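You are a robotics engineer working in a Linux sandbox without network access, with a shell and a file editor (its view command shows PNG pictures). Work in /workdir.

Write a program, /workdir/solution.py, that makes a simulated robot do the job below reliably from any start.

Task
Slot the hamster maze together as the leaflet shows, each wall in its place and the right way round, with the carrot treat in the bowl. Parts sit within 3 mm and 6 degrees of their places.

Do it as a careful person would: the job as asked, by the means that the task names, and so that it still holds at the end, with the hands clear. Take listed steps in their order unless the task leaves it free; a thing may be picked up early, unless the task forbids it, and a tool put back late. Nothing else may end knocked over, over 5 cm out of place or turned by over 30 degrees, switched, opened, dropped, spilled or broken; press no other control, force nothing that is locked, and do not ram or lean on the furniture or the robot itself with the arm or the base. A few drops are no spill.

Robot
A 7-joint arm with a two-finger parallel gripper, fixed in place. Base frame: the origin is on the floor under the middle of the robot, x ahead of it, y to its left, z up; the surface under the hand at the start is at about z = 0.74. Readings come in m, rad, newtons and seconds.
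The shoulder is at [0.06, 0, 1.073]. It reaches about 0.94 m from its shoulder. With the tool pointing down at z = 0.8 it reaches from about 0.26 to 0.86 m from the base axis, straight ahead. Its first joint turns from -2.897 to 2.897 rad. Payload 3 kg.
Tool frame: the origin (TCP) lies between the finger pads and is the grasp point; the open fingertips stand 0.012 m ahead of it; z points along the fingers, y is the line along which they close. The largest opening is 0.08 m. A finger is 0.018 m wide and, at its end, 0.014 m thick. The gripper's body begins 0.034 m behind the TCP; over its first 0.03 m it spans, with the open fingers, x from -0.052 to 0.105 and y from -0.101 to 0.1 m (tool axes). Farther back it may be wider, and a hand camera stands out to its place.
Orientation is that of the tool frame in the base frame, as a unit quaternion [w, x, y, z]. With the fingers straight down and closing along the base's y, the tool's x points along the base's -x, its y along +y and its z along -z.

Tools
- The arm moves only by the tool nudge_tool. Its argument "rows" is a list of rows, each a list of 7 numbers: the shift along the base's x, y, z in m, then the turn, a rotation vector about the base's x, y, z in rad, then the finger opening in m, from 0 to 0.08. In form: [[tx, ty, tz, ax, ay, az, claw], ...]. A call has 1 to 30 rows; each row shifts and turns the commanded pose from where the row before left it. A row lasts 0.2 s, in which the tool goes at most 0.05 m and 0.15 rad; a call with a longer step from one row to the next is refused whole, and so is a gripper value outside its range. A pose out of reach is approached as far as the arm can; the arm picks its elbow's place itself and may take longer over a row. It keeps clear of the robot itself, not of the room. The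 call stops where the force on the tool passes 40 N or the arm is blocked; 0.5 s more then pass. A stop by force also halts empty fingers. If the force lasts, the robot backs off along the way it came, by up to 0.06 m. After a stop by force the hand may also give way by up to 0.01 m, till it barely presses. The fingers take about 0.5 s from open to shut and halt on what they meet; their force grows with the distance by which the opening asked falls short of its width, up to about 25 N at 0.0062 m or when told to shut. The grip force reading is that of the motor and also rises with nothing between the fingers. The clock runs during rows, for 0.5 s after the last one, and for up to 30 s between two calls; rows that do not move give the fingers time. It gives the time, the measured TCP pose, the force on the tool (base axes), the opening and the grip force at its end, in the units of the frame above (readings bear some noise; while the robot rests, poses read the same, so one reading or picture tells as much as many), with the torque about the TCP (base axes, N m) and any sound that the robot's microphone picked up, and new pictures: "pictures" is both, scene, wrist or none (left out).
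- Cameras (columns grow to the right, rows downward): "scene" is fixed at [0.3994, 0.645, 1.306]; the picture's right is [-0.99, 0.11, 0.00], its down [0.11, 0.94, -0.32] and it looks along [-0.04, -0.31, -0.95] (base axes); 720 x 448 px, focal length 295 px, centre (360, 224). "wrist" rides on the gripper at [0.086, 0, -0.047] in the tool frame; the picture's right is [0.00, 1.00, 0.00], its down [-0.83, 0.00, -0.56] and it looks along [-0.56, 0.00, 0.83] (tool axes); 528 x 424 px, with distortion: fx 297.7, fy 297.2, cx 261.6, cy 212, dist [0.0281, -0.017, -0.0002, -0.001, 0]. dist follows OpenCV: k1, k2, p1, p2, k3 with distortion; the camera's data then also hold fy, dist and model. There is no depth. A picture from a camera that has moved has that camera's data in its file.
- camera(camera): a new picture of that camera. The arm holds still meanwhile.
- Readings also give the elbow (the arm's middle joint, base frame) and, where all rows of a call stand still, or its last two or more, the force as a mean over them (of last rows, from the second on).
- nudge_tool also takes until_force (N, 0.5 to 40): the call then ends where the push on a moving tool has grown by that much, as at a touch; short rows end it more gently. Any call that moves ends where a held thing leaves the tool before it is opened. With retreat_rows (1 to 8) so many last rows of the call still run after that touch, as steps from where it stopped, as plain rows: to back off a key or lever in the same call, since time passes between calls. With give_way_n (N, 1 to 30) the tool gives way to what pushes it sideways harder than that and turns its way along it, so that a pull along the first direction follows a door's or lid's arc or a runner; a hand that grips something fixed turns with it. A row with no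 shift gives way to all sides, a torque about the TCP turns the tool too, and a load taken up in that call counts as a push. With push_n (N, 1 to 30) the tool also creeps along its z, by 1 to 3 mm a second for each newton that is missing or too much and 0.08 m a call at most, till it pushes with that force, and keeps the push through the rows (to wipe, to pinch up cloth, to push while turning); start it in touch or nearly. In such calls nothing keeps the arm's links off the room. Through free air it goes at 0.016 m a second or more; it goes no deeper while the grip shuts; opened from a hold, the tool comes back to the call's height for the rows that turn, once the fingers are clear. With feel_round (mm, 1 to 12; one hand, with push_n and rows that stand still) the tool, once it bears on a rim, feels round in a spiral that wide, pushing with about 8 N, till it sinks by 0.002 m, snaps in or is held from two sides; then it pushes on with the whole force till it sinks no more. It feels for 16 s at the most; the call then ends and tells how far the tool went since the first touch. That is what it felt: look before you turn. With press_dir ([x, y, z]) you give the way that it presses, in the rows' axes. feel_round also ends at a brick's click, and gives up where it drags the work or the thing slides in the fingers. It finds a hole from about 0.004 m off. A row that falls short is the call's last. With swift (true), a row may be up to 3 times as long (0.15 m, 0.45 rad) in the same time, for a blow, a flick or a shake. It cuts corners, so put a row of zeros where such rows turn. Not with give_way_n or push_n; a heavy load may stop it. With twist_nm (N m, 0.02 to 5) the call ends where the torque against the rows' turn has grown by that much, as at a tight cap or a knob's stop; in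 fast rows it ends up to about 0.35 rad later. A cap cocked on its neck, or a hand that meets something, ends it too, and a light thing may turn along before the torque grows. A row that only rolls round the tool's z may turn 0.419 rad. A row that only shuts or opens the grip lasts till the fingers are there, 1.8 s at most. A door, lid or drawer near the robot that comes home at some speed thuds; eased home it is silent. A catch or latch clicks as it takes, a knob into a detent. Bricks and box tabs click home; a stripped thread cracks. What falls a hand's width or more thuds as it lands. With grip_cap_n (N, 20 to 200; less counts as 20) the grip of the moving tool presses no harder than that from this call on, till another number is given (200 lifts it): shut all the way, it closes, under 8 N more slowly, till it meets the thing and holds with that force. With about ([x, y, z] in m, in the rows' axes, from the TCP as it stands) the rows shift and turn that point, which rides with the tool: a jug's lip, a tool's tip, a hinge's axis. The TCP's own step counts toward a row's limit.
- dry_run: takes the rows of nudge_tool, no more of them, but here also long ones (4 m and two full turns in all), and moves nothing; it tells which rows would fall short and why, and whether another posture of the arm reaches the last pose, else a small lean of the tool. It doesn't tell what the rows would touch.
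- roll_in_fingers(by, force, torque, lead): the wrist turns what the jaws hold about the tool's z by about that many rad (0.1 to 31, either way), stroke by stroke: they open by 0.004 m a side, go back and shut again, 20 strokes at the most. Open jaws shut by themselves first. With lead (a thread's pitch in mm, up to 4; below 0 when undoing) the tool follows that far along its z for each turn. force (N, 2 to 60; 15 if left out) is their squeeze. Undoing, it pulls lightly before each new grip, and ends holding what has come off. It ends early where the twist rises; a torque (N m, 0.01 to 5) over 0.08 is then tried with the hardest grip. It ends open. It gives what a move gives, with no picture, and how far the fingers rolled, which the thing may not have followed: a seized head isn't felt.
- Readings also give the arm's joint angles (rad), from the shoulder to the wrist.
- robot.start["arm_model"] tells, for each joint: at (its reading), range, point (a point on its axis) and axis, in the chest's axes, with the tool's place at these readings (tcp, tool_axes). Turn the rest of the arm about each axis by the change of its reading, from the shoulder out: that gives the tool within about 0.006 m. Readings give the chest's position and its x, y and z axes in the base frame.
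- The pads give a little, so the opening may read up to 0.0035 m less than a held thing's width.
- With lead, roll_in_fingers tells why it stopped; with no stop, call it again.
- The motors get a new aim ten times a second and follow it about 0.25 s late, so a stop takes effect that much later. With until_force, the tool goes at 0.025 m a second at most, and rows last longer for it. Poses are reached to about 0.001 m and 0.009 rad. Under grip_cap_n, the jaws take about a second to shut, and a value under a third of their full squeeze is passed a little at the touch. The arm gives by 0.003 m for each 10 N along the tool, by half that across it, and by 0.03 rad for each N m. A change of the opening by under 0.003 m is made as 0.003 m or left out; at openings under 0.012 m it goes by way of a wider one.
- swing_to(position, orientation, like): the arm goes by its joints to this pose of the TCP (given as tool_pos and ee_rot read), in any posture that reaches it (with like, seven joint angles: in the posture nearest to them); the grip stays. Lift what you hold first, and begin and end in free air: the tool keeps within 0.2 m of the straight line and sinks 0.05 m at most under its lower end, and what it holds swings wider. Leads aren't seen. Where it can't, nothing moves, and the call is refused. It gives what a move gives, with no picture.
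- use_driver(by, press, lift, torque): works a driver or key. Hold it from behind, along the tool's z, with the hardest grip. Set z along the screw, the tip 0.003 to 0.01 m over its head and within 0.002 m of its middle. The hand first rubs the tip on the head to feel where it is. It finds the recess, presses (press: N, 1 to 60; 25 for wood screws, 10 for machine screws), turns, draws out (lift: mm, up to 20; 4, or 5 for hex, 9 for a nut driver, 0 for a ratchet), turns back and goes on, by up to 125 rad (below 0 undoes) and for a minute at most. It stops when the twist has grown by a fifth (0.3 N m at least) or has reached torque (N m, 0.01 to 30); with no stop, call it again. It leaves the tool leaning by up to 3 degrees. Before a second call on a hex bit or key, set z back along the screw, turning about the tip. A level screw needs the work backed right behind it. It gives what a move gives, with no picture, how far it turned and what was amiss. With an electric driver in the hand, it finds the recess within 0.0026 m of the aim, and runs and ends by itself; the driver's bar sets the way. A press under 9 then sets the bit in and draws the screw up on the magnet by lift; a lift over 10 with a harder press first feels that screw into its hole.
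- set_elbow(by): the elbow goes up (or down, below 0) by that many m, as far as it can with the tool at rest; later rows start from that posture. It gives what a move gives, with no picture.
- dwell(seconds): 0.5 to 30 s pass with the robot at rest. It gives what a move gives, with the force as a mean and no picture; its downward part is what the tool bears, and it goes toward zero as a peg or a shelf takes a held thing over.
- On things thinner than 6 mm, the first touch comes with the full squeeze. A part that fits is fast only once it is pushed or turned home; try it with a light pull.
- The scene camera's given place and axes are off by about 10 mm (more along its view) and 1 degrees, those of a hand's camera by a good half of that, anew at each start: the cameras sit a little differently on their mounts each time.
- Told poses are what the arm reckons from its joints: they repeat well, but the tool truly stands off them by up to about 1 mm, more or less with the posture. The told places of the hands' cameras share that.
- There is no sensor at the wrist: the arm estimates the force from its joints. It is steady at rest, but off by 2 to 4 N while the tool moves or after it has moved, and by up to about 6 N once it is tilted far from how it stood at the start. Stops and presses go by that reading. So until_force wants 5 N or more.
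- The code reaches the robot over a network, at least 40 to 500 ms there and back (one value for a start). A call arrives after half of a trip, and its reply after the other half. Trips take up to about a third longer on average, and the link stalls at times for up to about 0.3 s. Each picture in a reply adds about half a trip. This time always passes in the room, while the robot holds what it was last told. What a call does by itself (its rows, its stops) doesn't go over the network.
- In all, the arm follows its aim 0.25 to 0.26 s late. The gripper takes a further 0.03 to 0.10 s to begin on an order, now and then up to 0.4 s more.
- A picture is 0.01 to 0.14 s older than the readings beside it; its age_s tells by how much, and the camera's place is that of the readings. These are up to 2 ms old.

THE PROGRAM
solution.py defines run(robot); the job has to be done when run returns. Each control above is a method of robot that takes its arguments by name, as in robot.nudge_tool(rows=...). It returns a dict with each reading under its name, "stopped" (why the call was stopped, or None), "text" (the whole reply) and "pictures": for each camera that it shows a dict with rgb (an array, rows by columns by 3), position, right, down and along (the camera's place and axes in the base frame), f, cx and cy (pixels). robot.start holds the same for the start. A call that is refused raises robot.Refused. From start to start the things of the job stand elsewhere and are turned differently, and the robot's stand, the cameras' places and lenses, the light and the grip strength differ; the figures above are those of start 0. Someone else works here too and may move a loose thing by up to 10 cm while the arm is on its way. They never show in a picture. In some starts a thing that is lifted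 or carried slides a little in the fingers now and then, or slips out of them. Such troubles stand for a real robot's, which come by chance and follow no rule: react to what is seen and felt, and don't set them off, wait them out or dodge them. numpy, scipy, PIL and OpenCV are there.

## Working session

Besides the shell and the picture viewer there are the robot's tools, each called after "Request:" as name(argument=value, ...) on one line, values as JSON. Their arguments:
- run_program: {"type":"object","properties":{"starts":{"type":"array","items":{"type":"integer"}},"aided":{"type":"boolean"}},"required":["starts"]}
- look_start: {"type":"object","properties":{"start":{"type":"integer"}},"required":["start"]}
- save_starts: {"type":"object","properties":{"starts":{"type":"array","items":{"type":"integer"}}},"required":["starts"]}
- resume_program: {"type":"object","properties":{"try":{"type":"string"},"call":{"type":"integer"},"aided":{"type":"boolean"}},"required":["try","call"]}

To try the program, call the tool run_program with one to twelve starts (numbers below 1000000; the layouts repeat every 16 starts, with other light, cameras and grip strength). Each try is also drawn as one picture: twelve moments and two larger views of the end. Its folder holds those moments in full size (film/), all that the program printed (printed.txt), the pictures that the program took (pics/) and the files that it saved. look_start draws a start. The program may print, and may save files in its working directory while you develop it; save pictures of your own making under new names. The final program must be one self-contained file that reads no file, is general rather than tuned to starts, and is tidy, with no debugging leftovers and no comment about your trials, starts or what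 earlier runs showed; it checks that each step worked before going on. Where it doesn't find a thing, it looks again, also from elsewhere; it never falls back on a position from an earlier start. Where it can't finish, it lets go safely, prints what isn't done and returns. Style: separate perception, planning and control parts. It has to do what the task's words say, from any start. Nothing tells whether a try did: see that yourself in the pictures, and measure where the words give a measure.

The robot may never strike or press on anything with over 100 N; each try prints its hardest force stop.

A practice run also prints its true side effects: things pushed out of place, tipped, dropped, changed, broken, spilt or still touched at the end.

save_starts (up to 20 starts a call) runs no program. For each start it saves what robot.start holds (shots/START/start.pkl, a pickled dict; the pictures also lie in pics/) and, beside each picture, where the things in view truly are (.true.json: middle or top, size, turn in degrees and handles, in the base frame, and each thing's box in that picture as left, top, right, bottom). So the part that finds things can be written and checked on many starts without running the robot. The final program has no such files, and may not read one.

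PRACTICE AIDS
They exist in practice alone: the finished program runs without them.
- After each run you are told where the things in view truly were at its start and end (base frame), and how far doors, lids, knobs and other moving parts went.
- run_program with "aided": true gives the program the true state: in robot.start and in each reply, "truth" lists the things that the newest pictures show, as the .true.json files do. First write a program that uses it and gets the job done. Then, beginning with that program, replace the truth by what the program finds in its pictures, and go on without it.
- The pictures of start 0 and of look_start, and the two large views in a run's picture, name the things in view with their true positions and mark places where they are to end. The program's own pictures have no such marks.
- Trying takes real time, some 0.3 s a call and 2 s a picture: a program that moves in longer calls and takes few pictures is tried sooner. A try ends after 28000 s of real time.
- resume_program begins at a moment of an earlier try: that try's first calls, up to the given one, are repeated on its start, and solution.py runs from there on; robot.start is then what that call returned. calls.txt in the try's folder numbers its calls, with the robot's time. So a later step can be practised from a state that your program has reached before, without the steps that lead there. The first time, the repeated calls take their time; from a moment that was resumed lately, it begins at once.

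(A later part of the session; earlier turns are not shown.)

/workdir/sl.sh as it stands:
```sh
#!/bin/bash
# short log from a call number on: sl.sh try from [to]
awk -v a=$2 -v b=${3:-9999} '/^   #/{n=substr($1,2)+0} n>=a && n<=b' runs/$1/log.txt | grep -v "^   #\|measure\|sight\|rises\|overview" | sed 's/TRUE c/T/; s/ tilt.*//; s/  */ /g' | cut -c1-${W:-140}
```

```bash
cd /workdir && cat src/40_parts.py | sed -n 1,330p
```

```text
def hues(rgb):
    """The logarithms of red to green and of blue to green."""
    logs = np.log(np.maximum(rgb, 0) + 4)
    return np.stack([logs[..., 0] - logs[..., 1], logs[..., 2] - logs[..., 1]], axis=-1)


def colour_mask(part, rgb):
    """The pixels that have the colour of a bowl, a carrot or a post's head."""
    rgb = cv2.GaussianBlur(rgb, (0, 0), 1.1)
    red, blue = np.moveaxis(hues(rgb), -1, 0)
    if isinstance(part, Bowl):
        return ndimage.binary_fill_holes((blue - red > 0.33) & (blue > 0.06))
    if isinstance(part, Carrot):
        wood = np.median(rgb[(red > 0) & (red < 0.4) & (np.abs(blue + 0.45) < 0.25)], axis=0)
        glossy = (red > hues(wood)[0] + 0.22) & (blue < -0.7 * red) & (blue > -1.6) & (rgb[..., 0] > 0.6 * wood[0])
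        return glossy | (red > 0.6) & (blue < -0.65)
    return (red > 0.9) & (blue > -0.7) if part.colour == "red" else (red < -0.35) & (blue < -0.25)


def ground_spots(part, view):
    """Middles of the coloured patches that may be the bowl or the carrot, the likeliest first."""
    height, area = (BOWL_HEIGHT, 0.001) if isinstance(part, Bowl) else (CARROT_SIDE, 0.0003)
    mask = colour_mask(part, view.picture.rgb)
    if not mask.any():
        return []
    ground = view.picture.on_level(view.eye, np.argwhere(mask)[:, ::-1], BOARD_Z + height / 2)
    mask[mask] = ~hidden([Box(box.frame, box.half + 0.003) for box in view.blockers], view.eye, ground)
    labels, count = ndimage.label(ndimage.binary_opening(mask, iterations=2))
    found = []
    for label in range(1, count + 1):
        hull = cv2.convexHull(np.argwhere(labels == label)[:, ::-1].astype(np.int32))
        pixels = np.argwhere(cv2.fillConvexPoly(np.zeros(mask.shape, np.uint8), hull, 1))[:, ::-1]
        point = view.picture.on_level(view.eye, pixels.mean(axis=0), BOARD_Z + height / 2)[0]
        point = view.picture.on_level(view.eye, pixels.mean(axis=0), ground_level(point) + height / 2)[0]
        depth = apply(inverse(view.eye), point)[2]
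        misfit = abs(np.log(len(pixels) * depth ** 2 / view.picture.focal.prod() / area))
        if misfit < 1.3 and on_table(point):
            found.append((misfit, point))
    return [point for _, point in sorted(found, key=lambda item: item[0])]


def head_spots(post, alike, view, other):
    """Points at which both views show the colour of a post's head, not counting the walls that look `alike`."""
    def roundness(view):
        mask = colour_mask(post, view.picture.rgb)
        if mask.any():
            mask[mask] = ~hidden(alike, view.eye, view.picture.on_level(view.eye, np.argwhere(mask)[:, ::-1], TABLE_Z))
        return cv2.GaussianBlur(np.float32(mask), (0, 0), 4) - cv2.GaussianBlur(np.float32(mask), (0, 0), 12)

    first, second, found = roundness(view), roundness(other), []
    for row, column in np.argwhere((first == ndimage.maximum_filter(first, 11)) & (first > 0.15)):
        line = np.linspace(*(view.picture.on_level(view.eye, (column, row), z)[0] for z in (TABLE_Z, 0.13)), 150)
        free = view.shows(line) & other.shows(line) & (distance_from(view.blockers, line) > 0.002)
        votes = sample(second, other.picture.project(other.eye, line)[None])[0] * free
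        if votes.max() > 0.15 and on_table(line[np.argmax(votes)]):
            found.append((-votes.max() - first[row, column], line[np.argmax(votes)]))
    return [point for _, point in sorted(found, key=lambda item: item[0])]


@dataclass
class Cue:
    """Edges to look for in an image of a view. `outline` gives them for a camera place in the part's frame."""
    view: View
    image: np.ndarray
    outline: Callable
    contrast: float


def fit_pose(cues, starts, spread, pivot, reaches=(5, 3, 2)):
    """Fits a part's pose to its edges. From each start it may shift and turn about the pivot by about `spread`.

    Returns the best pose and the share of its edges that were found.
    """
    def frame_of(p):
        return start @ pose(p[:3] + pivot, p[3:6]) @ pose(np.negative(pivot))

    def misses(p):
        back = inverse(frame_of(p))
        return np.concatenate([e.misses(back @ cue.view.eye) for e, cue in zip(edges, cues)])

    results = []
    for start in starts:
        fit = np.zeros(6)
        for reach in reaches:
            frame = frame_of(fit)
            edges = [cue.view.edges(cue.image, frame, cue.outline(apply(inverse(frame), cue.view.eye[:3, 3])),
                                    reach, cue.contrast) for cue in cues]
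            fit = robust_fit(misses, fit, np.maximum(spread, 1e-7), max(0.25 * reach, 0.5))
        good = np.sum(np.exp(-0.5 * (misses(fit) / 0.7) ** 2))
        results.append((frame_of(fit), good / max(sum(e.sought for e in edges), 20)))
    return max(results, key=lambda result: result[1])


def likeliest(cues, frames, shifts, count):
    """Of all the frames, each moved by all the shifts, those whose outlines lie best on the pictures' edges."""
    scores = np.zeros((len(frames), len(shifts)))
    for cue in cues:
        picture, eye = cue.view.picture, cue.view.eye
        slopes = [cv2.Sobel(cv2.GaussianBlur(cue.image, (0, 0), 1.3), -1, *way) / 8 for way in ((1, 0), (0, 1))]
        for row, frame in zip(scores, frames):
            outline = cue.outline(apply(inverse(frame), eye[:3, 3])).moved(frame)
            outline = outline.only(cue.view.shows(outline.points))
            if len(outline.points):
                pixels = picture.project(eye, outline.points + shifts[:, None])
                slope = sum(np.atleast_3d(sample(image, pixels)) * normal[:, None]
                            for image, normal in zip(slopes, outline.normals(picture, eye).T))
                slope = slope[..., 0] if cue.image.ndim == 2 else np.linalg.norm(slope, axis=2)
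                row += np.tanh(slope / (2 * cue.contrast)).sum(axis=1)
    found = []
    for _ in range(count):
        k, j = np.unravel_index(np.argmax(scores), scores.shape)
        scores[k, np.linalg.norm(shifts - shifts[j], axis=1) < 0.005] = -np.inf
        found.append(shifted(frames[k], shifts[j]))
    return found


AROUND = grid(np.arange(-14, 15, 2), np.arange(-14, 15, 2), (-4, 0, 4)) * MM


def round_sides(eye, low, high, count):
    """The two lines that bound a round piece, from a (radius, z) to a higher one, as seen from a point."""
    (r0, z0), (r1, z1) = low, high
    facing = unit(eye * (1, 1, 0))
    cos = np.clip((r0 + (r1 - r0) * (eye[2] - z0) / (z1 - z0)) / np.linalg.norm(eye[:2]), -0.9, 0.9)
    outs = [cos * facing + way * np.sqrt(1 - cos ** 2) * np.cross(EZ, facing) for way in (-1, 1)]
    return Outline.join([Outline.line(r0 * out + z0 * EZ, r1 * out + z1 * EZ, -out, count) for out in outs])


def round_end(eye, radius, z, inward, count):
    """The arc that bounds the end of a round piece as seen from a point; the piece lies `inward` along z of it."""
    ring = Outline.circle((0, 0, z), radius, 3 * count, -1)
    return ring.only(ring.toward @ unit(eye * (1, 1, 0)) * np.sign((eye[2] - z) * inward) < -0.5)


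def bowl_cues(view):
    def rim(eye):
        if eye[2] < BOWL_HEIGHT:
            return round_end(eye, BOWL_RADIUS, BOWL_HEIGHT, -1, 14)
        top = (0, 0, BOWL_HEIGHT)
        return Outline.join([Outline.circle(top, BOWL_BORE, 40), Outline.circle(top, BOWL_RADIUS, 40, -1)])

    def body(eye):
        return Outline.join([round_end(eye, BOWL_FOOT, 0.0008, 1, 16),
                             round_sides(eye, (BOWL_FOOT, 0.002), (BOWL_FOOT, 0.010), 6),
                             round_sides(eye, (BOWL_RADIUS, 0.018), (BOWL_RADIUS, 0.026), 4)])

    return [Cue(view, view.picture.rgb @ np.float32([-0.4, 0, 1]), rim, 2.0), Cue(view, view.picture.rgb, body, 4.0)]


def carrot_cues(view):
    def outline(eye):
        half, parts = CARROT_SIDE / 2, []
        for along, a, b in ((EX, EY, EZ), (EY, EZ, EX), (EZ, EX, EY)):
            for one, other in ((a, b), (a, -b), (-a, b), (-a, -b)):
                if (eye @ one > half) != (eye @ other > half):
                    middle = (one + other) * half
                    ends = middle + np.outer((-0.8, 0.8), half * along)
                    parts.append(Outline.line(*ends, -one - other, 7))
        return Outline.join(parts)

    red, green, _ = cv2.split(view.picture.rgb)
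    return [Cue(view, np.clip((red - green) / (red + green + 15), 0.05, 0.4), outline, 0.025)]


def post_cues(view):
    def body(eye):
        neck, shoulder = POST_HEAD_SPAN
        return Outline.join([round_sides(eye, (POST_RADIUS, 0.016), (POST_RADIUS, 0.085), 14),
                             round_end(eye, POST_HEAD_RADIUS, neck, 1, 10),
                             round_sides(eye, (POST_HEAD_RADIUS, neck + MM), (POST_HEAD_RADIUS, shoulder - MM), 3),
                             round_sides(eye, (0.0060, shoulder + 0.003), (0.0027, POST_HEIGHT - 0.001), 5),
                             round_end(eye, 0.002, POST_HEIGHT, -1, 6)])

    def tip(eye):
        return Outline.join([round_end(eye, POST_RADIUS, 0.0013, 1, 12),
                             round_sides(eye, (POST_RADIUS, 0.003), (POST_RADIUS, 0.016), 5)])

    return [Cue(view, view.picture.rgb, body, 4.0), Cue(view, view.picture.rgb @ np.float32([1, 0, -1.5]), tip, 2.0)]


def wall_profile(shape):
    """The straight edges of a wall without its doorways, in the wall's middle plane."""
    half, height, (low, high) = shape.half, shape.height, shape.slot_span
    joints = np.r_[-half, shape.slots, half]
    parts = [Outline.line((side * half, 0, 0.003), (side * half, 0, height - 0.003), -side * EX, 10)
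             for side in (-1, 1)]
    parts += [Outline.line((x, 0, low + 0.005), (x, 0, high - 0.005), side * EX, 4)
              for slot in shape.slots for x, side in ((slot - 0.0023, -1), (slot + 0.0023, 1))]
    for left, right in zip(joints[:-1], joints[1:]):
        count = round((right - left) / 0.012)
        parts.append(Outline.line((left + 0.004, 0, height), (right - 0.004, 0, height), -EZ, count))
    return Outline.join(parts)


def wall_cues(view, shape, profile=None, face=False):
    """A wall's edges: those of its silhouette, or of the `face` that is turned to the camera."""
    profile = profile or wall_profile(shape)

    def outline(eye):
        cut_hidden = face | (np.sum((eye - profile.points) * profile.toward, axis=1) > 0)
        to_face = np.outer((cut_hidden - 0.5) * np.sign(eye[1]) * THICKNESS, EY)
        return Outline(profile.points + to_face, profile.along, profile.toward)

    return [Cue(view, view.picture.rgb, outline, 5.0)]


def cues_of(part, views):
    if isinstance(part, Wall):
        return [cue for view in views for cue in wall_cues(view, part.shape)]
    return [cue for view in views for cue in {Bowl: bowl_cues, Carrot: carrot_cues, Post: post_cues}[type(part)](view)]


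def locate_bowl(bowl, views, middle):
    """The bowl near a point. It may stand askew, as over the board's edge, or lie on its side."""
    def best(leans):
        starts = likeliest(cues, [pose(middle, lean) @ pose(-bowl.middle) for lean in leans], AROUND, 8)
        return fit_pose(cues, starts, (0.005, 0.005, 0.004, 0.2, 0.2, 0), bowl.middle)

    cues, ways = cues_of(bowl, views), compass(24)
    frame, share = best([0 * EX, *25 * DEG * ways[::3]])
    if share < 0.55:
        frame, share = max((frame, share), best([np.pi * EX, *90 * DEG * ways]), key=lambda result: result[1])
    level = ground_level(frame[:3, 3])
    if tilt(frame) < 8 * DEG and abs(frame[2, 3] - level) < 0.004:
        rim = apply(frame, (0, 0, BOWL_HEIGHT))
        return fit_pose(cues, [pose((*rim[:2], level))], (0.003, 0.003, 0.0002, 0, 0, 0), bowl.middle, (3, 2))
    return axis_frame(frame[:3, 3], frame[:3, 2]), share


def locate_carrot(carrot, views, middle):
    """The carrot near a point: flat on the ground, unless it fits much better askew."""
    cues, turns = cues_of(carrot, views), np.outer((0, 22, 45, 67), EZ) * DEG
    starts = likeliest(cues, [pose(middle, turn) for turn in turns], AROUND, 4)
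    free = fit_pose(cues, starts, (0.004, 0.004, 0.004, 0.2, 0.2, 0.4), carrot.middle)
    middle = np.r_[free[0][:2, 3], ground_level(free[0][:3, 3]) + CARROT_SIDE / 2]
    flat = fit_pose(cues, [pose(middle, turn) for turn in turns], (0.004, 0.004, 0.0005, 0, 0, 0.4), carrot.middle)
    return flat if flat[1] > 0.75 * free[1] else free


def locate_post(post, views, head):
    """A post whose head is near a point. It may stand, lean or lie; its shaft shows as a bar leading off the head."""
    ways = np.vstack([Outline.circle(np.sin(rise) * EZ, np.cos(rise), int(180 * np.cos(rise)) + 1).points
                      for rise in np.arange(-90, 21, 2) * DEG])
    shafts = head + ways[:, None] * np.linspace(0.018, 0.1, 21)[:, None]
    room = distance_from(views[0].blockers + fixed_boxes(), shafts)
    rests = (room[:, :-4].min(axis=1) > 0) & (room[:, 8:].min(axis=1) < 0.01) & (shafts[:, -1, 2] > TABLE_Z - 0.004)
    ways, shafts = ways[rests], shafts[rests]
    if not rests.any():
        return pose(head), 0.0
    scores = np.zeros(len(ways))
    for view in views:
        image = cv2.GaussianBlur(np.log(view.picture.rgb + 10), (0, 0), 1.5)
        aside = 1.8 * POST_RADIUS * unit(np.cross(ways[:, None], shafts - view.eye[:3, 3]))
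        left, middle, right = (sample(image, view.picture.project(view.eye, shafts + k * aside)) for k in (-1, 0, 1))
        contrast = np.minimum(np.linalg.norm(middle - left, axis=2), np.linalg.norm(middle - right, axis=2))
        woody = np.exp(-0.5 * np.sum(((middle[..., ::2] - middle[..., 1:2] - SHAFT_HUE) / (0.25, 0.45)) ** 2, axis=2))
        scores += np.sum(np.where(view.shows(shafts), np.tanh(contrast / 0.3) * woody, 0.4), axis=1)
    starts, pivot = [], POST_HEAD_Z * EZ
    for _ in range(8):
        way = ways[np.argmax(scores)]
        scores[ways @ way > np.cos(5 * DEG)] = 0
        starts.append(axis_frame(head, -way) @ pose(-pivot))
    frame, share = fit_pose(cues_of(post, views), starts, (0.004, 0.004, 0.004, 0.05, 0.05, 0), pivot, (6, 3, 2))
    return axis_frame(frame[:3, 3], frame[:3, 2]), share


def confirm(part, views, frame):
    """A part at a pose where it was left. A post may also lean, and a bowl may have stuck a little above it."""
    cues = cues_of(part, views)
    if isinstance(part, Wall):
        return fit_pose(cues, [frame], (0.001, 0.0005, 0.0003, 0.02, 0.002, 0.002), np.zeros(3), (2, 2))
    step, rises, play = (0.5, [0], 0.0005) if isinstance(part, Post) else (1, range(0, 14, 2), 0.003)
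    leaning = [frame @ pose(rotvec=lean * step * DEG) for lean in grid(*[np.arange(-4 / step, 4.1 / step)] * 2, [0])]
    starts = [frame] + likeliest(cues, leaning, np.outer(rises, MM * EZ), 4)
    return fit_pose(cues, starts, (play, play, play, 0.03, 0.03, 0), np.zeros(3))


def carrot_in_bowl(carrot, view, bowl):
    """Whether enough orange shows in the mouth of the bowl."""
    mouth = np.vstack([Outline.circle(BOWL_HEIGHT * EZ, radius, count).points
                       for radius, count in ((0.003, 6), (0.007, 14), (0.011, 22))])
    pixels = view.picture.project(view.eye, apply(bowl, mouth))
    return sample(colour_mask(carrot, view.picture.rgb).astype(np.float32), pixels[None]).mean() > 0.1


def face_points(frame, eye, xs, zs):
    """Points on the face of a wall that is turned to the camera."""
    side = np.sign(apply(inverse(frame), eye[:3, 3])[1]) * (THICKNESS / 2 + 1e-4)
    return apply(frame, np.stack(np.meshgrid(xs, side, zs), axis=-1).reshape(-1, 3))


def wall_colour(view, shape, frame):
    xs = np.add.outer(shape.bays, (-0.015, -0.005, 0.005, 0.015)).ravel()
    points = face_points(frame, view.eye, xs, shape.height - np.array([0.008, 0.013]))
    return hues(np.median(view.colours(points), axis=0))


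def right_way_round(wall, view, frame):
    """The wall's pose, or that pose turned end for end, whichever puts its doorways where they show."""
    shape, marks = wall.shape, []
    for bay in shape.bays:
        z = shape.door_height - np.array([0.005, 0.008, 0.011])
        door, card = (np.log(np.maximum(view.colours(face_points(frame, view.eye, bay + np.array(xs), z)), 0) + 4)
                      for xs in ((-0.006, 0.0, 0.006), (-0.024, 0.024)))
        change = np.median(door, axis=0) - np.median(card, axis=0)
        marks.append(np.linalg.norm(change - 0.7 * change.mean()))
    turned_round = np.dot(marks, wall.doors[::-1]) > np.dot(marks, wall.doors) + 0.15
    return frame @ pose(rotvec=np.pi * EZ) if turned_round else frame


def place_in_slot(views, shape, slot):
    """Finds how far along its slot a racked wall stands, by its ends and slits. Also gives their share found."""
    profile = wall_profile(shape)
    profile = profile.only((profile.along[:, 2] > 0.5) & (profile.points[:, 2] > RAIL_Z - BOARD_Z))
    starts = [slot @ pose(shift * MM * EX) for shift in range(-36, 37, 6)]
    found, share = fit_pose([cue for view in views for cue in wall_cues(view, shape, profile)], starts,
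                            (0.005, 0.0003, 0, 0.01, 0, 0), np.zeros(3), (4, 2))
    return slot @ pose((inverse(slot) @ found)[0, 3] * EX), share


def still_there(wall, views, before):
    """Whether a wall stands in the slot it came from: its edges and its upper band show there as they did before."""
    shape, changes = wall.shape, []
    for view, then in zip(views, before):
        points = face_points(wall.rest, view.eye, np.add.outer(shape.bays, np.arange(-0.024, 0.025, 0.004)).ravel(),
                             np.linspace(shape.door_height + 0.004, shape.height - 0.004, 6))
        now, earlier = (np.log(np.maximum(each.colours(points), 0) + 10) - np.log(np.median(each.picture.rgb) + 10)
                        for each in (view, then))
        changes += list(np.abs(now - earlier).max(axis=1)[view.shows(points) & then.shows(points)])
    share, earlier_share = (place_in_slot(each, shape, slot_at(wall.rest))[1] for each in (views, before))
```

```bash
cd /workdir && sed -n 330,470p src/40_parts.py; ls t_fw*.py t_lw.py; cat t_fw6.py; sed -n 60,200p dev.py | grep -n "pickle\|dump" 
```

```text
    share, earlier_share = (place_in_slot(each, shape, slot_at(wall.rest))[1] for each in (views, before))
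    return np.sum(np.array(changes) < 0.2) > 0.3 * len(changes) and share > 0.65 * earlier_share


def new_paint(wall, view, before):
    """For each pixel, how much it looks like a wall's paint and unlike the same place in an earlier view (0 to 1).

    Where a brown or white wall stood then, a change tells little, as wood and paper look much the same.
    """
    now, then = (cv2.GaussianBlur(each.picture.rgb, (0, 0), 1.2) for each in (view, before))
    ground = view.picture.on_level(view.eye, view.picture.pixels, 0.0).reshape(now.shape)
    change = np.log(now + 10) - np.log(np.maximum(sample(then, before.picture.project(before.eye, ground)), 0) + 10)
    change -= np.median(change, axis=(0, 1))
    change = np.tanh((np.linalg.norm(change - 0.7 * change.mean(axis=2, keepdims=True), axis=2) / 0.08) ** 2)
    if wall.colour in ("brown", "white"):
        change[hidden([wall_box(wall.shape, wall.rest, 0.004)], view.eye, ground)] = 0.35
    paint = np.array(PAINTS[wall.colour])
    misfit = np.min([np.linalg.norm(hues(now) - gloss * paint, axis=2) for gloss in (0.55, 0.8, 1.1)], axis=0)
    return change * np.exp(-(misfit / (0.2 + 0.15 * np.linalg.norm(paint))) ** 4)


def search_wall(wall, views, before):
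    """The rough pose of a wall that has come to a new place since two earlier views.

    Poses are drawn at random, and again and again around those whose card covers the new paint best.
    """
    shape, random = wall.shape, np.random.default_rng(0)
    points = grid(np.linspace(-1, 1, 29) * (shape.half + 0.005), [0], np.linspace(-0.005, shape.height + 0.005, 7))
    card = (wall_box(shape, np.eye(4)).distance(points) < 0) & ~wall.in_doorway(points)
    paints, depths = [new_paint(wall, *pair) for pair in zip(views, before)], [view.depths() for view in views]

    def scores(middles, turns):
        places = middles[:, None] + np.einsum("nij,mj->nmi", turns.as_matrix(), points - wall.middle)
        total = -np.sum(card & (places[..., 2] < TABLE_Z), axis=1)
        for view, paint, depth in zip(views, paints, depths):
            pixels = np.clip(view.picture.project(view.eye, places) + 0.5, 0, view.picture.size - 1)
            column, row = np.moveaxis(np.int32(pixels), -1, 0)
            seen = np.linalg.norm(places - view.eye[:3, 3], axis=2) < depth[row, column] + 0.004
            total = total + np.sum(np.where(card, seen * (paint[row, column] - 0.3), -0.7 * paint[row, column]), axis=1)
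        return total

    patches = cv2.GaussianBlur(paints[0], (0, 0), 6).ravel() ** 4
    pixels = views[0].picture.pixels.reshape(-1, 2)[random.choice(len(patches), 12000, p=patches / patches.sum())]
    middles = views[0].picture.on_level(views[0].eye, pixels, random.uniform(TABLE_Z, 0.08, (len(pixels), 1)))
    turns = Rotation.from_euler("xz", random.uniform(-np.pi, np.pi, (len(pixels), 2)))
    for spread in 0.7 ** np.arange(9):
        best = np.argsort(-scores(middles, turns))[:int(20 + 280 * spread)]
        middles, turns = middles[np.resize(best, 4000)], turns[np.resize(best, 4000)]
        noise = spread * random.normal(size=(4000, 6)) * (np.arange(4000) >= len(best))[:, None]
        middles, turns = middles + 0.012 * noise[:, :3], turns * Rotation.from_rotvec(noise[:, 3:] * (0.3, 0.08, 0.08))
    return pose(middles[0], turns[0].as_rotvec()) @ pose(-wall.middle)


def foot_profile(wall):
    """The edges of a wall's feet and doorways."""
    shape, doors = wall.shape, np.array(wall.shape.bays)[wall.doors]
    feet = np.sort(np.r_[-shape.half, shape.half, np.add.outer(doors, (-DOOR_HALF, DOOR_HALF)).ravel()])
    lines = [Outline.line((left + 0.003, 0, 0), (right - 0.003, 0, 0), EZ, round((right - left) / 0.014))
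             for left, right in feet.reshape(-1, 2)]
    lines += [Outline.line((x, 0, 0.003), (x, 0, shape.door_height - 0.02), (-1) ** (k + 1) * EX, 3)
              for k, x in enumerate(feet[1:-1])]
    lines += [Outline.line((x - 0.005, 0, shape.door_height), (x + 0.005, 0, shape.door_height), EZ, 3) for x in doors]
    return Outline.join(lines)


WALL_PLAY = (0.005, 0.005, 0.005, 0.1, 0.03, 0.03)


def whole_wall_cues(wall, views, face=True):
    profile = Outline.join([wall_profile(wall.shape), foot_profile(wall)])
    return [cue for view in views for cue in wall_cues(view, wall.shape, profile, face)]


def sweep_wall(wall, views, rough, like):
    """The rough pose of a wall that has toppled near another rough pose and runs the same way as the pose `like`."""
    middle, heading = apply(rough, wall.middle), pose(rotvec=np.arctan2(like[1, 0], like[0, 0]) * EZ)
    frames = [pose(middle) @ heading @ pose(rotvec=roll * DEG * EX) @ pose(-wall.middle) for roll in range(0, 360, 6)]
    shifts = grid([0], np.arange(-42, 43, 3) * MM, np.arange(TABLE_Z - middle[2], 0.03, 0.003))
    cues = whole_wall_cues(wall, views)
    return fit_pose(cues, likeliest(cues, frames, apply(heading, shifts), 12), WALL_PLAY, wall.middle)[0]


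def fit_wall(wall, views, rough):
    """A wall near a rough pose, whichever way up and round it is."""
    turns = [Rotation.from_euler("xz", turn, degrees=True).as_rotvec()
             for turn in product(np.add.outer((0, 180), range(-24, 25, 6)).ravel(), (0, 180))]
    around = grid(*[np.arange(-6, 7, 3)] * 2, np.arange(-9, 10, 3)) * MM
    lengthwise = np.outer(np.arange(-66, 67, 2), rough[:3, 0]) * MM
    frame, share = rough, 0.0
    for shifts, face in ((around, True), (lengthwise, True), (around, True), (around, False)):
        cues = whole_wall_cues(wall, views, face)
        starts = likeliest(cues, [frame @ pose(wall.middle, turn) @ pose(-wall.middle) for turn in turns], shifts, 8)
        found = fit_pose(cues, starts, WALL_PLAY, wall.middle)
        frame, share = max((frame, share), found, key=lambda result: result[1])
    return frame, share


def locate_wall(wall, views, rough):
    """A wall near a rough pose. If it doesn't fit well there, it is sought more widely by its edges alone."""
    best = fit_wall(wall, views, rough)
    for like in (wall.rest, rough):
        if best[1] < 0.65:
            frame, share = fit_wall(wall, views, sweep_wall(wall, views, rough, like))
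            card = box_points(wall_box(wall.shape, frame), 0.01)
            sunk = np.mean(distance_from(views[0].blockers + fixed_boxes(), card) < -0.002)
            if share > max(best[1], 0.55) and sunk < 0.05:
                best = frame, share
    return best


def clamped(part, frame):
    """A part's pose in the tool frame as the closing jaws leave it: in their middle, with its y across them."""
    up = unit(frame[:3, 2] * (1, 0, 1))
    across = EY * (np.sign(frame[1, 1]) if isinstance(part, Wall) else 1)
    result = pose(frame[:3, 3] * (1, 0, 1))
    result[:3, :3] = np.array([np.cross(across, up), across, up]).T
    return result


def as_held(part, frame, hold):
    """A part's pose, turned about its own z as `clamped` will turn it for this hold."""
    return frame @ hold @ clamped(part, inverse(hold))


class Held:
    """A part in the fingers. `in_hand` is its pose in the tool frame, `sag` the room it needs below if it slides."""

    def __init__(self, part, in_hand):
        self.part, self.sag = part, part.sag
        self.in_hand = self.gripped = in_hand
        self.pivot = inverse(self.gripped)[:3, 3]

    def slid(self, along, up, turn):
        return self.gripped @ pose(self.pivot + (along, 0, up), turn * EY) @ pose(-self.pivot)

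    def measure(self, view):
        """Brings `in_hand` up to date. Returns False if the part has moved too far to be followed."""
        return True


class HeldRound(Held):
t_fw.py
t_fw2.py
t_fw3.py
t_fw4.py
t_fw5.py
t_fw6.py
t_lw.py
from t_fw4 import *
def one(c):
    w=c['wall']; V=c['views']+c['close']; t=c['truth']; out=c['name']+f' {len(V)}'
    t0=time.time(); a=search_wall(w,c['views'],c['before']); rng=np.random.default_rng(1)
    for r in (a, t@pose(w.middle+(.02,.02,.015),(.8,0,0))@pose(-w.middle), shifted(t,(0,0,0))@pose((0,0,0))@pose(w.middle+(.03,0,.16))@pose(-w.middle)):
        f,s=locate_wall(w,V,r); out+=f"| {errs(w,f,t)} {s:.2f} "
    return out+f"{time.time()-t0:.0f}s"
if __name__=='__main__':
    C=[c for c in pickle.load(open('fw.pkl','rb')) if c['fallen'] and c['truth'] is not None and not c['name'].startswith('024')]
    print('\n'.join(Pool(4).map(one,C,1)))
11:        st = _pickle.loads(_b64.b64decode(_RESUME)); _N[0] = st['call']
34:        _pickle.dump(dict(start={k: _JOB[0].start[k] for k in ('arm_model', 'chest position')}, log=_LOG, state=_STATE, survey=sv and dict(board=sv.board, mount=sv.mount, skew=sv.skew, edge_bias=sv.edge_bias)), open('log.pkl', 'wb'))
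```

```bash
cd /workdir && W=150 ./sl.sh 059_start9 373 441; echo; W=150 ./sl.sh 059_start11 133 187; echo; W=150 ./sl.sh 059_start12 110; echo; W=150 ./sl.sh 059_start14 188; echo;  W=150 ./sl.sh 059_start1 132 147;  W=150 ./sl.sh 059_start5 162 177; echo; W=130 ./sl.sh 059_start7 244 450
```

```text
>> brown cross wall: LET GO at [232.2 16.1 137.8]
 in slot pic128 [230. 15.8 -16. ] 0.34
 in slot pic128 [230. 16.3 -16. ] 0.93
 search pic128 c[190.5 12.9 3.1] yaw -89.8 roll 86.2 pitch 1.9
 locate pic130 0.80 c[194. 15.9 0.4] yaw 89.8 roll -90.2 pitch -0.1
 found pic130 c[194. 15.9 0.4] yaw 89.8 roll -90.2 pitch -0.1 T[194.5 16.1 -0.6] yaw 79
 shove c[194. 15.9 0.4] yaw 89.8 roll -90.2 pitch -0.1 to c[194.1 39.9 -0. ] yaw 89.8 roll -90.0 pitch 0.0 tool [ 204. -108.1 6.3] [180. -0.4 0. ]
 locate pic134 0.80 c[194. 37.3 0.3] yaw 90.0 roll -90.1 pitch -0.0
 shove c[194. 37.3 0.3] yaw 90.0 roll -90.1 pitch -0.0 to c[194. 49.3 -0. ] yaw 90.0 roll -90.0 pitch -0.0 tool [204.6 -86.7 6.3] [180. 0.1 0. ]
 locate pic138 0.80 c[193.9 47.9 0.4] yaw -89.6 roll 90.2 pitch -0.0
 trestle [193.1 143.9 12.4] [-127.7 126.7 -0.2] hold[-96. 12. 35.] width 70
 locate pic143 0.34 c[-122.1 11. 63. ] yaw -90.7 roll 106.3 pitch 0.3
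 locate pic145 0.30 c[-114.6 11.5 63.9] yaw -91.5 roll 102.1 pitch 0.4
>> brown cross wall: the brown cross wall is not where it was put
 in slot pic147 [230. 19.7 -16. ] 0.41
 in slot pic147 [230. 16.3 -16. ] 0.93
 search pic147 c[243.2 354.7 -6.2] yaw -105.0 roll -90.4 pitch -10.3
>> brown cross wall: the brown cross wall was not found
>> Not in place: brown cross wall, pink cross wall, brown cross wall, red post, green post.

>> brown long wall: LET GO at [-297.5 65.7 183. ]
 in slot pic47 [-276.4 61. -16. ] 0.19
 in slot pic47 [-302.9 61. -16. ] 0.78
 search pic47 c[-289.4 88.9 79.3] yaw 179.6 roll 118.4 pitch 0.4
 locate pic49 0.35 c[-298.1 80.8 106. ] yaw -180.0 roll 137.0 pitch -0.2
 locate pic51 0.66 c[-302.9 121.3 26.1] yaw -179.9 roll -6.3 pitch -0.1
 found pic51 c[-302.9 121.3 26.1] yaw -179.9 roll -6.3 pitch -0.1 T[-298.7 88.9 34. ] yaw -0
 shove c[-302.9 121.3 26.1] yaw -179.9 roll -6.3 pitch -0.1 to c[-290.9 121.3 26.1] yaw -179.9 roll -6.3 pitch -0.1 tool [-462.9 125.3 56.7] [ 127.4 -
 locate pic57 0.67 c[-299. 88.2 33.9] yaw 0.2 roll -34.3 pitch -0.6
 shove c[-299. 88.2 33.9] yaw 0.2 roll -34.3 pitch -0.6 to c[-287. 88.3 33.9] yaw 0.2 roll -34.3 pitch -0.6 tool [-453.3 95.7 58.9] [ 127.5 -127. 0. ]
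 locate pic61 0.72 c[-302.6 111.3 25. ] yaw 179.8 roll 3.0 pitch 0.3
>> brown long wall: the brown long wall can't be reached
 in slot pic63 [-303.1 111. -16. ] 0.66
 in slot pic63 [-302.5 111. -16. ] 0.73
 search pic63 c[-133.7 294.4 51.7] yaw 78.0 roll -18.2 pitch 23.7
>> brown long wall: the brown long wall was not found
>> Not in place: brown long wall, green long wall, yellow long wall, white cross wall, red cross wall, brown cross wall, pink cross wall, brown cross 

>> brown long wall: LET GO at [-283.2 67. 187.6]
 in slot pic42 [-286.6 61. -16. ] 0.09
 in slot pic42 [-303.2 61. -16. ] 0.90
 search pic42 c[-270.6 29.7 38.6] yaw -179.9 roll -34.2 pitch -0.2
 locate pic44 0.28 c[-280.8 19.9 21.2] yaw 0.9 roll 8.4 pitch 2.4
 locate pic46 0.30 c[-273.3 16.9 36. ] yaw -179.7 roll -15.6 pitch -1.3
>> brown long wall: the brown long wall was not found
>> Not in place: brown long wall, green long wall, yellow long wall, white cross wall, red cross wall, brown cross wall, pink cross wall, brown cross 

>> brown long wall: LET GO at [-274.8 65.2 182.9]
 in slot pic60 [-279.3 61. -16. ] 0.13
 in slot pic60 [-302.8 61. -16. ] 0.59
 search pic60 c[-261.1 31.5 37.7] yaw 0.3 roll 32.4 pitch 0.5
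 locate pic62 0.27 c[-266.4 20.7 24.4] yaw 1.1 roll 9.7 pitch 1.3
 locate pic64 0.24 c[-265. 27.8 31.8] yaw -0.2 roll 29.8 pitch -0.3
>> brown long wall: the brown long wall was not found
>> Not in place: brown long wall, green long wall, yellow long wall, white cross wall, red cross wall, brown cross wall, pink cross wall, brown cross 

>> brown long wall: LET GO at [ -1.3 98.1 138.1]
 in slot pic48 [-266.7 61. -16. ] 0.22
 in slot pic48 [-302.9 61. -16. ] 0.81
 search pic48 c[ 0.7 125.7 10.4] yaw -179.5 roll -88.7 pitch -0.8
 locate pic50 0.93 c[ -0.8 146.9 -7.9] yaw 180.0 roll 111.2 pitch 0.0
 found pic50 c[ -0.8 146.9 -7.9] yaw 180.0 roll 111.2 pitch 0.0 T[ -2.3 147.3 -8.1] yaw 0
>> brown long wall: the brown long wall can't be reached
>> brown long wall: LET GO at [-17.4 100.8 182.8]
 in slot pic58 [-285.5 61. -16. ] 0.21
 in slot pic58 [-303. 61. -16.] 0.81
 search pic58 c[-16.4 138. 1.4] yaw -1.4 roll -93.5 pitch -1.4
 locate pic60 0.91 c[-16.2 148.7 -7.9] yaw 178.9 roll 109.9 pitch 0.4
 found pic60 c[-16.2 148.7 -7.9] yaw 178.9 roll 109.9 pitch 0.4 T[-17.1 149.2 -8.8] yaw -1
>> brown long wall: the brown long wall can't be reached

>> white cross wall: LET GO at [178.7 12.2 173.5]
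 in slot pic82 [185. 16.6 -16. ] 0.29
 in slot pic82 [185. 15.9 -16. ] 0.76
 search pic82 c[157.5 22.6 15.5] yaw 90.2 roll -49.3 pitch -0.5
 locate pic84 0.85 c[160.1 16.5 20.6] yaw -90.0 roll 49.2 pitch 0.1
 found pic84 c[160.1 16.5 20.6] yaw -90.0 roll 49.2 pitch 0.1 T[160. 16.7 19.2] yaw 0
 right c[160.1 16.5 20.6] yaw -90.0 roll 49.2 pitch 0.1 tool [ 151.8 -101.5 39.8] [-178.5 0.1 23.5] to [ 193.4 -101.5 60.2]
 in slot pic86 [185. 34.1 -16. ] 0.29
 in slot pic86 [185. 15.9 -16. ] 0.76
 search pic86 c[157.7 24.4 18. ] yaw -89.5 roll 49.4 pitch 2.1
 locate pic88 0.83 c[160. 23.3 20.4] yaw -90.0 roll 49.0 pitch 0.0
 found pic88 c[160. 23.3 20.4] yaw -90.0 roll 49.0 pitch 0.0 T[160. 23.8 19.2] yaw 0
 right c[160. 23.3 20.4] yaw -90.0 roll 49.0 pitch 0.0 tool [151.8 -94.6 39.8] [-178.5 0.1 23.5] to [193.3 -94.7 60.1]
 in slot pic90 [185. 29.7 -16. ] 0.28
 in slot pic90 [185. 15.9 -16. ] 0.76
 search pic90 c[158.9 28. 23.6] yaw -90.7 roll 55.1 pitch 1.1
 locate pic92 0.84 c[160. 29.5 20.4] yaw 89.9 roll -49.1 pitch -0.0
 found pic92 c[160. 29.5 20.4] yaw 89.9 roll -49.1 pitch -0.0 T[160. 29.4 19.2] yaw 0
 right c[160. 29.5 20.4] yaw 89.9 roll -49.1 pitch -0.0 tool [151.7 -88.5 39.7] [-178.5 0.1 23.5] to [193.2 -88.6 60.1]
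 in slot pic94 [185. 11. -16.] 0.30
 in slot pic94 [185. 15.9 -16. ] 0.76
 search pic94 c[157.9 33.9 25.1] yaw 89.7 roll -53.2 pitch -1.2
 locate pic96 0.83 c[160. 35.8 20.5] yaw 90.0 roll -49.0 pitch -0.0
 found pic96 c[160. 35.8 20.5] yaw 90.0 roll -49.0 pitch -0.0 T[159.3 35.8 19.2] yaw 0
 right c[160. 35.8 20.5] yaw 90.0 roll -49.0 pitch -0.0 tool [151.8 -82.2 39.8] [-178.5 0. 23.5] to [193.2 -82.3 60.1]
 in slot pic98 [185. 21.3 -16. ] 0.35
 in slot pic98 [185. 15.9 -16. ] 0.76
 search pic98 c[158.5 41.9 23.4] yaw 89.9 roll -52.5 pitch -1.2
 locate pic100 0.83 c[160. 42.3 20.4] yaw -90.0 roll 49.0 pitch 0.0
 found pic100 c[160. 42.3 20.4] yaw -90.0 roll 49.0 pitch 0.0 T[160. 42.2 19.2] yaw 0
 right c[160. 42.3 20.4] yaw -90.0 roll 49.0 pitch 0.0 tool [151.7 -75.7 39.7] [-178.5 0.1 23.5] to [193.2 -75.7 60. ]
 in slot pic102 [185. 22.9 -16. ] 0.36
 in slot pic102 [185. 15.9 -16. ] 0.76
 search pic102 c[158.7 50.7 23.2] yaw 89.3 roll -53.7 pitch 0.4
 locate pic104 0.83 c[159.9 50.4 20.4] yaw 90.0 roll -49.0 pitch -0.1
 found pic104 c[159.9 50.4 20.4] yaw 90.0 roll -49.0 pitch -0.1 T[160. 50.7 19.3] yaw 0
 right c[159.9 50.4 20.4] yaw 90.0 roll -49.0 pitch -0.1 tool [151.7 -67.7 39.6] [-178.5 0. 23.5] to [193.2 -67.7 59.9]
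 in slot pic106 [185. 10.9 -16. ] 0.36
 in slot pic106 [185. 15.9 -16. ] 0.76
 search pic106 c[158.2 54.8 25.4] yaw 90.3 roll -54.1 pitch -0.4
 locate pic108 0.83 c[159.9 56.3 20.5] yaw -90.0 roll 49.0 pitch 0.1
 found pic108 c[159.9 56.3 20.5] yaw -90.0 roll 49.0 pitch 0.1 T[160. 56.3 19.3] yaw 0
 right c[159.9 56.3 20.5] yaw -90.0 roll 49.0 pitch 0.1 tool [151.8 -61.7 39.8] [178.5 0.1 -23.5] to [193.3 -61.7 60.1]
 in slot pic110 [185. 41.1 -16. ] 0.31
 in slot pic110 [185. 15.9 -16. ] 0.76
 search pic110 c[159.2 60.6 24.5] yaw -90.7 roll 53.5 pitch -0.6
 locate pic112 0.83 c[160. 61.6 20.4] yaw 90.0 roll -49.0 pitch -0.0
 found pic112 c[160. 61.6 20.4] yaw 90.0 roll -49.0 pitch -0.0 T[160. 62. 19.3] yaw 0
 right c[160. 61.6 20.4] yaw 90.0 roll -49.0 pitch -0.0 tool [151.8 -56.4 39.7] [-178.5 0. 23.5] to [193.3 -56.5 60. ]
 in slot pic114 [185. 20.6 -16. ] 0.39
 in slot pic114 [185. 15.9 -16. ] 0.76
 search pic114 c[159.6 66.2 23.4] yaw 89.4 roll -54.9 pitch 0.8
 locate pic116 0.82 c[160. 66.1 20.4] yaw 90.0 roll -49.1 pitch -0.1
 found pic116 c[160. 66.1 20.4] yaw 90.0 roll -49.1 pitch -0.1 T[160. 66.2 19.3] yaw 0
 right c[160. 66.1 20.4] yaw 90.0 roll -49.1 pitch -0.1 tool [148.7 -45.9 40.1] [ 127.3 -127.3 -0. ] to [190.2 -45.9 60.4]
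 in slot pic118 [185. 48. -16.] 0.35
 in slot pic118 [185. 15.9 -16. ] 0.76
 search pic118 c[159.2 73.8 22.9] yaw 89.4 roll -53.7 pitch 0.3
 locate pic120 0.82 c[160. 73.5 20.5] yaw -90.0 roll 49.1 pitch -0.0
 found pic120 c[160. 73.5 20.5] yaw -90.0 roll 49.1 pitch -0.0 T[160. 73.3 19.3] yaw 0
 right c[160. 73.5 20.5] yaw -90.0 roll 49.1 pitch -0.0 tool [151.7 -44.5 39.8] [-178.5 0.1 23.5] to [193.2 -44.6 60.2]
 in slot pic122 [185. 33.6 -16. ] 0.37
 in slot pic122 [185. 15.9 -16. ] 0.76
 search pic122 c[158.3 78.8 27.5] yaw -90.2 roll 54.4 pitch -1.3
 locate pic124 0.82 c[159.9 79.7 20.5] yaw -90.0 roll 49.1 pitch -0.0
 found pic124 c[159.9 79.7 20.5] yaw -90.0 roll 49.1 pitch -0.0 T[159.3 79.6 19.3] yaw 0
 shove c[159.9 79.7 20.5] yaw -90.0 roll 49.1 pitch -0.0 to c[159.9 115.7 20.5] yaw -90.0 roll 49.1 pitch -0.0 tool [151.6 -44.3 3
 locate pic128 0.81 c[160. 113. 20.3] yaw -90.0 roll 49.5 pitch -0.4
 shove c[160. 113. 20.3] yaw -90.0 roll 49.5 pitch -0.4 to c[160. 149. 20.3] yaw -90.0 roll 49.5 pitch -0.4 tool [151.6 -11. 40.3]
 locate pic132 0.80 c[159.6 147.1 19. ] yaw 91.0 roll -50.2 pitch 1.9
 shove c[159.6 147.1 19. ] yaw 91.0 roll -50.2 pitch 1.9 to c[159. 183.1 19. ] yaw 91.0 roll -50.2 pitch 1.9 tool [153.1 23.2 41.5
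 locate pic136 0.35 c[166.1 162.1 22.3] yaw 87.0 roll -42.6 pitch 3.4
 locate pic138 0.30 c[165.9 176.3 10.6] yaw -91.4 roll 40.1 pitch -5.1
>> white cross wall: the white cross wall is not where it was put
 in slot pic140 [185. 10.6 -16. ] 0.38
 in slot pic140 [185. 15.9 -16. ] 0.76
 search pic140 c[183. 161.8 7.2] yaw -108.5 roll 65.0 pitch -9.4
 locate pic142 0.87 c[181.3 163. 7.3] yaw 74.3 roll -56.9 pitch 6.9
 found pic142 c[181.3 163. 7.3] yaw 74.3 roll -56.9 pitch 6.9 T[180.4 163.1 6.3] yaw -5
>> white cross wall: the white cross wall can't be reached
```

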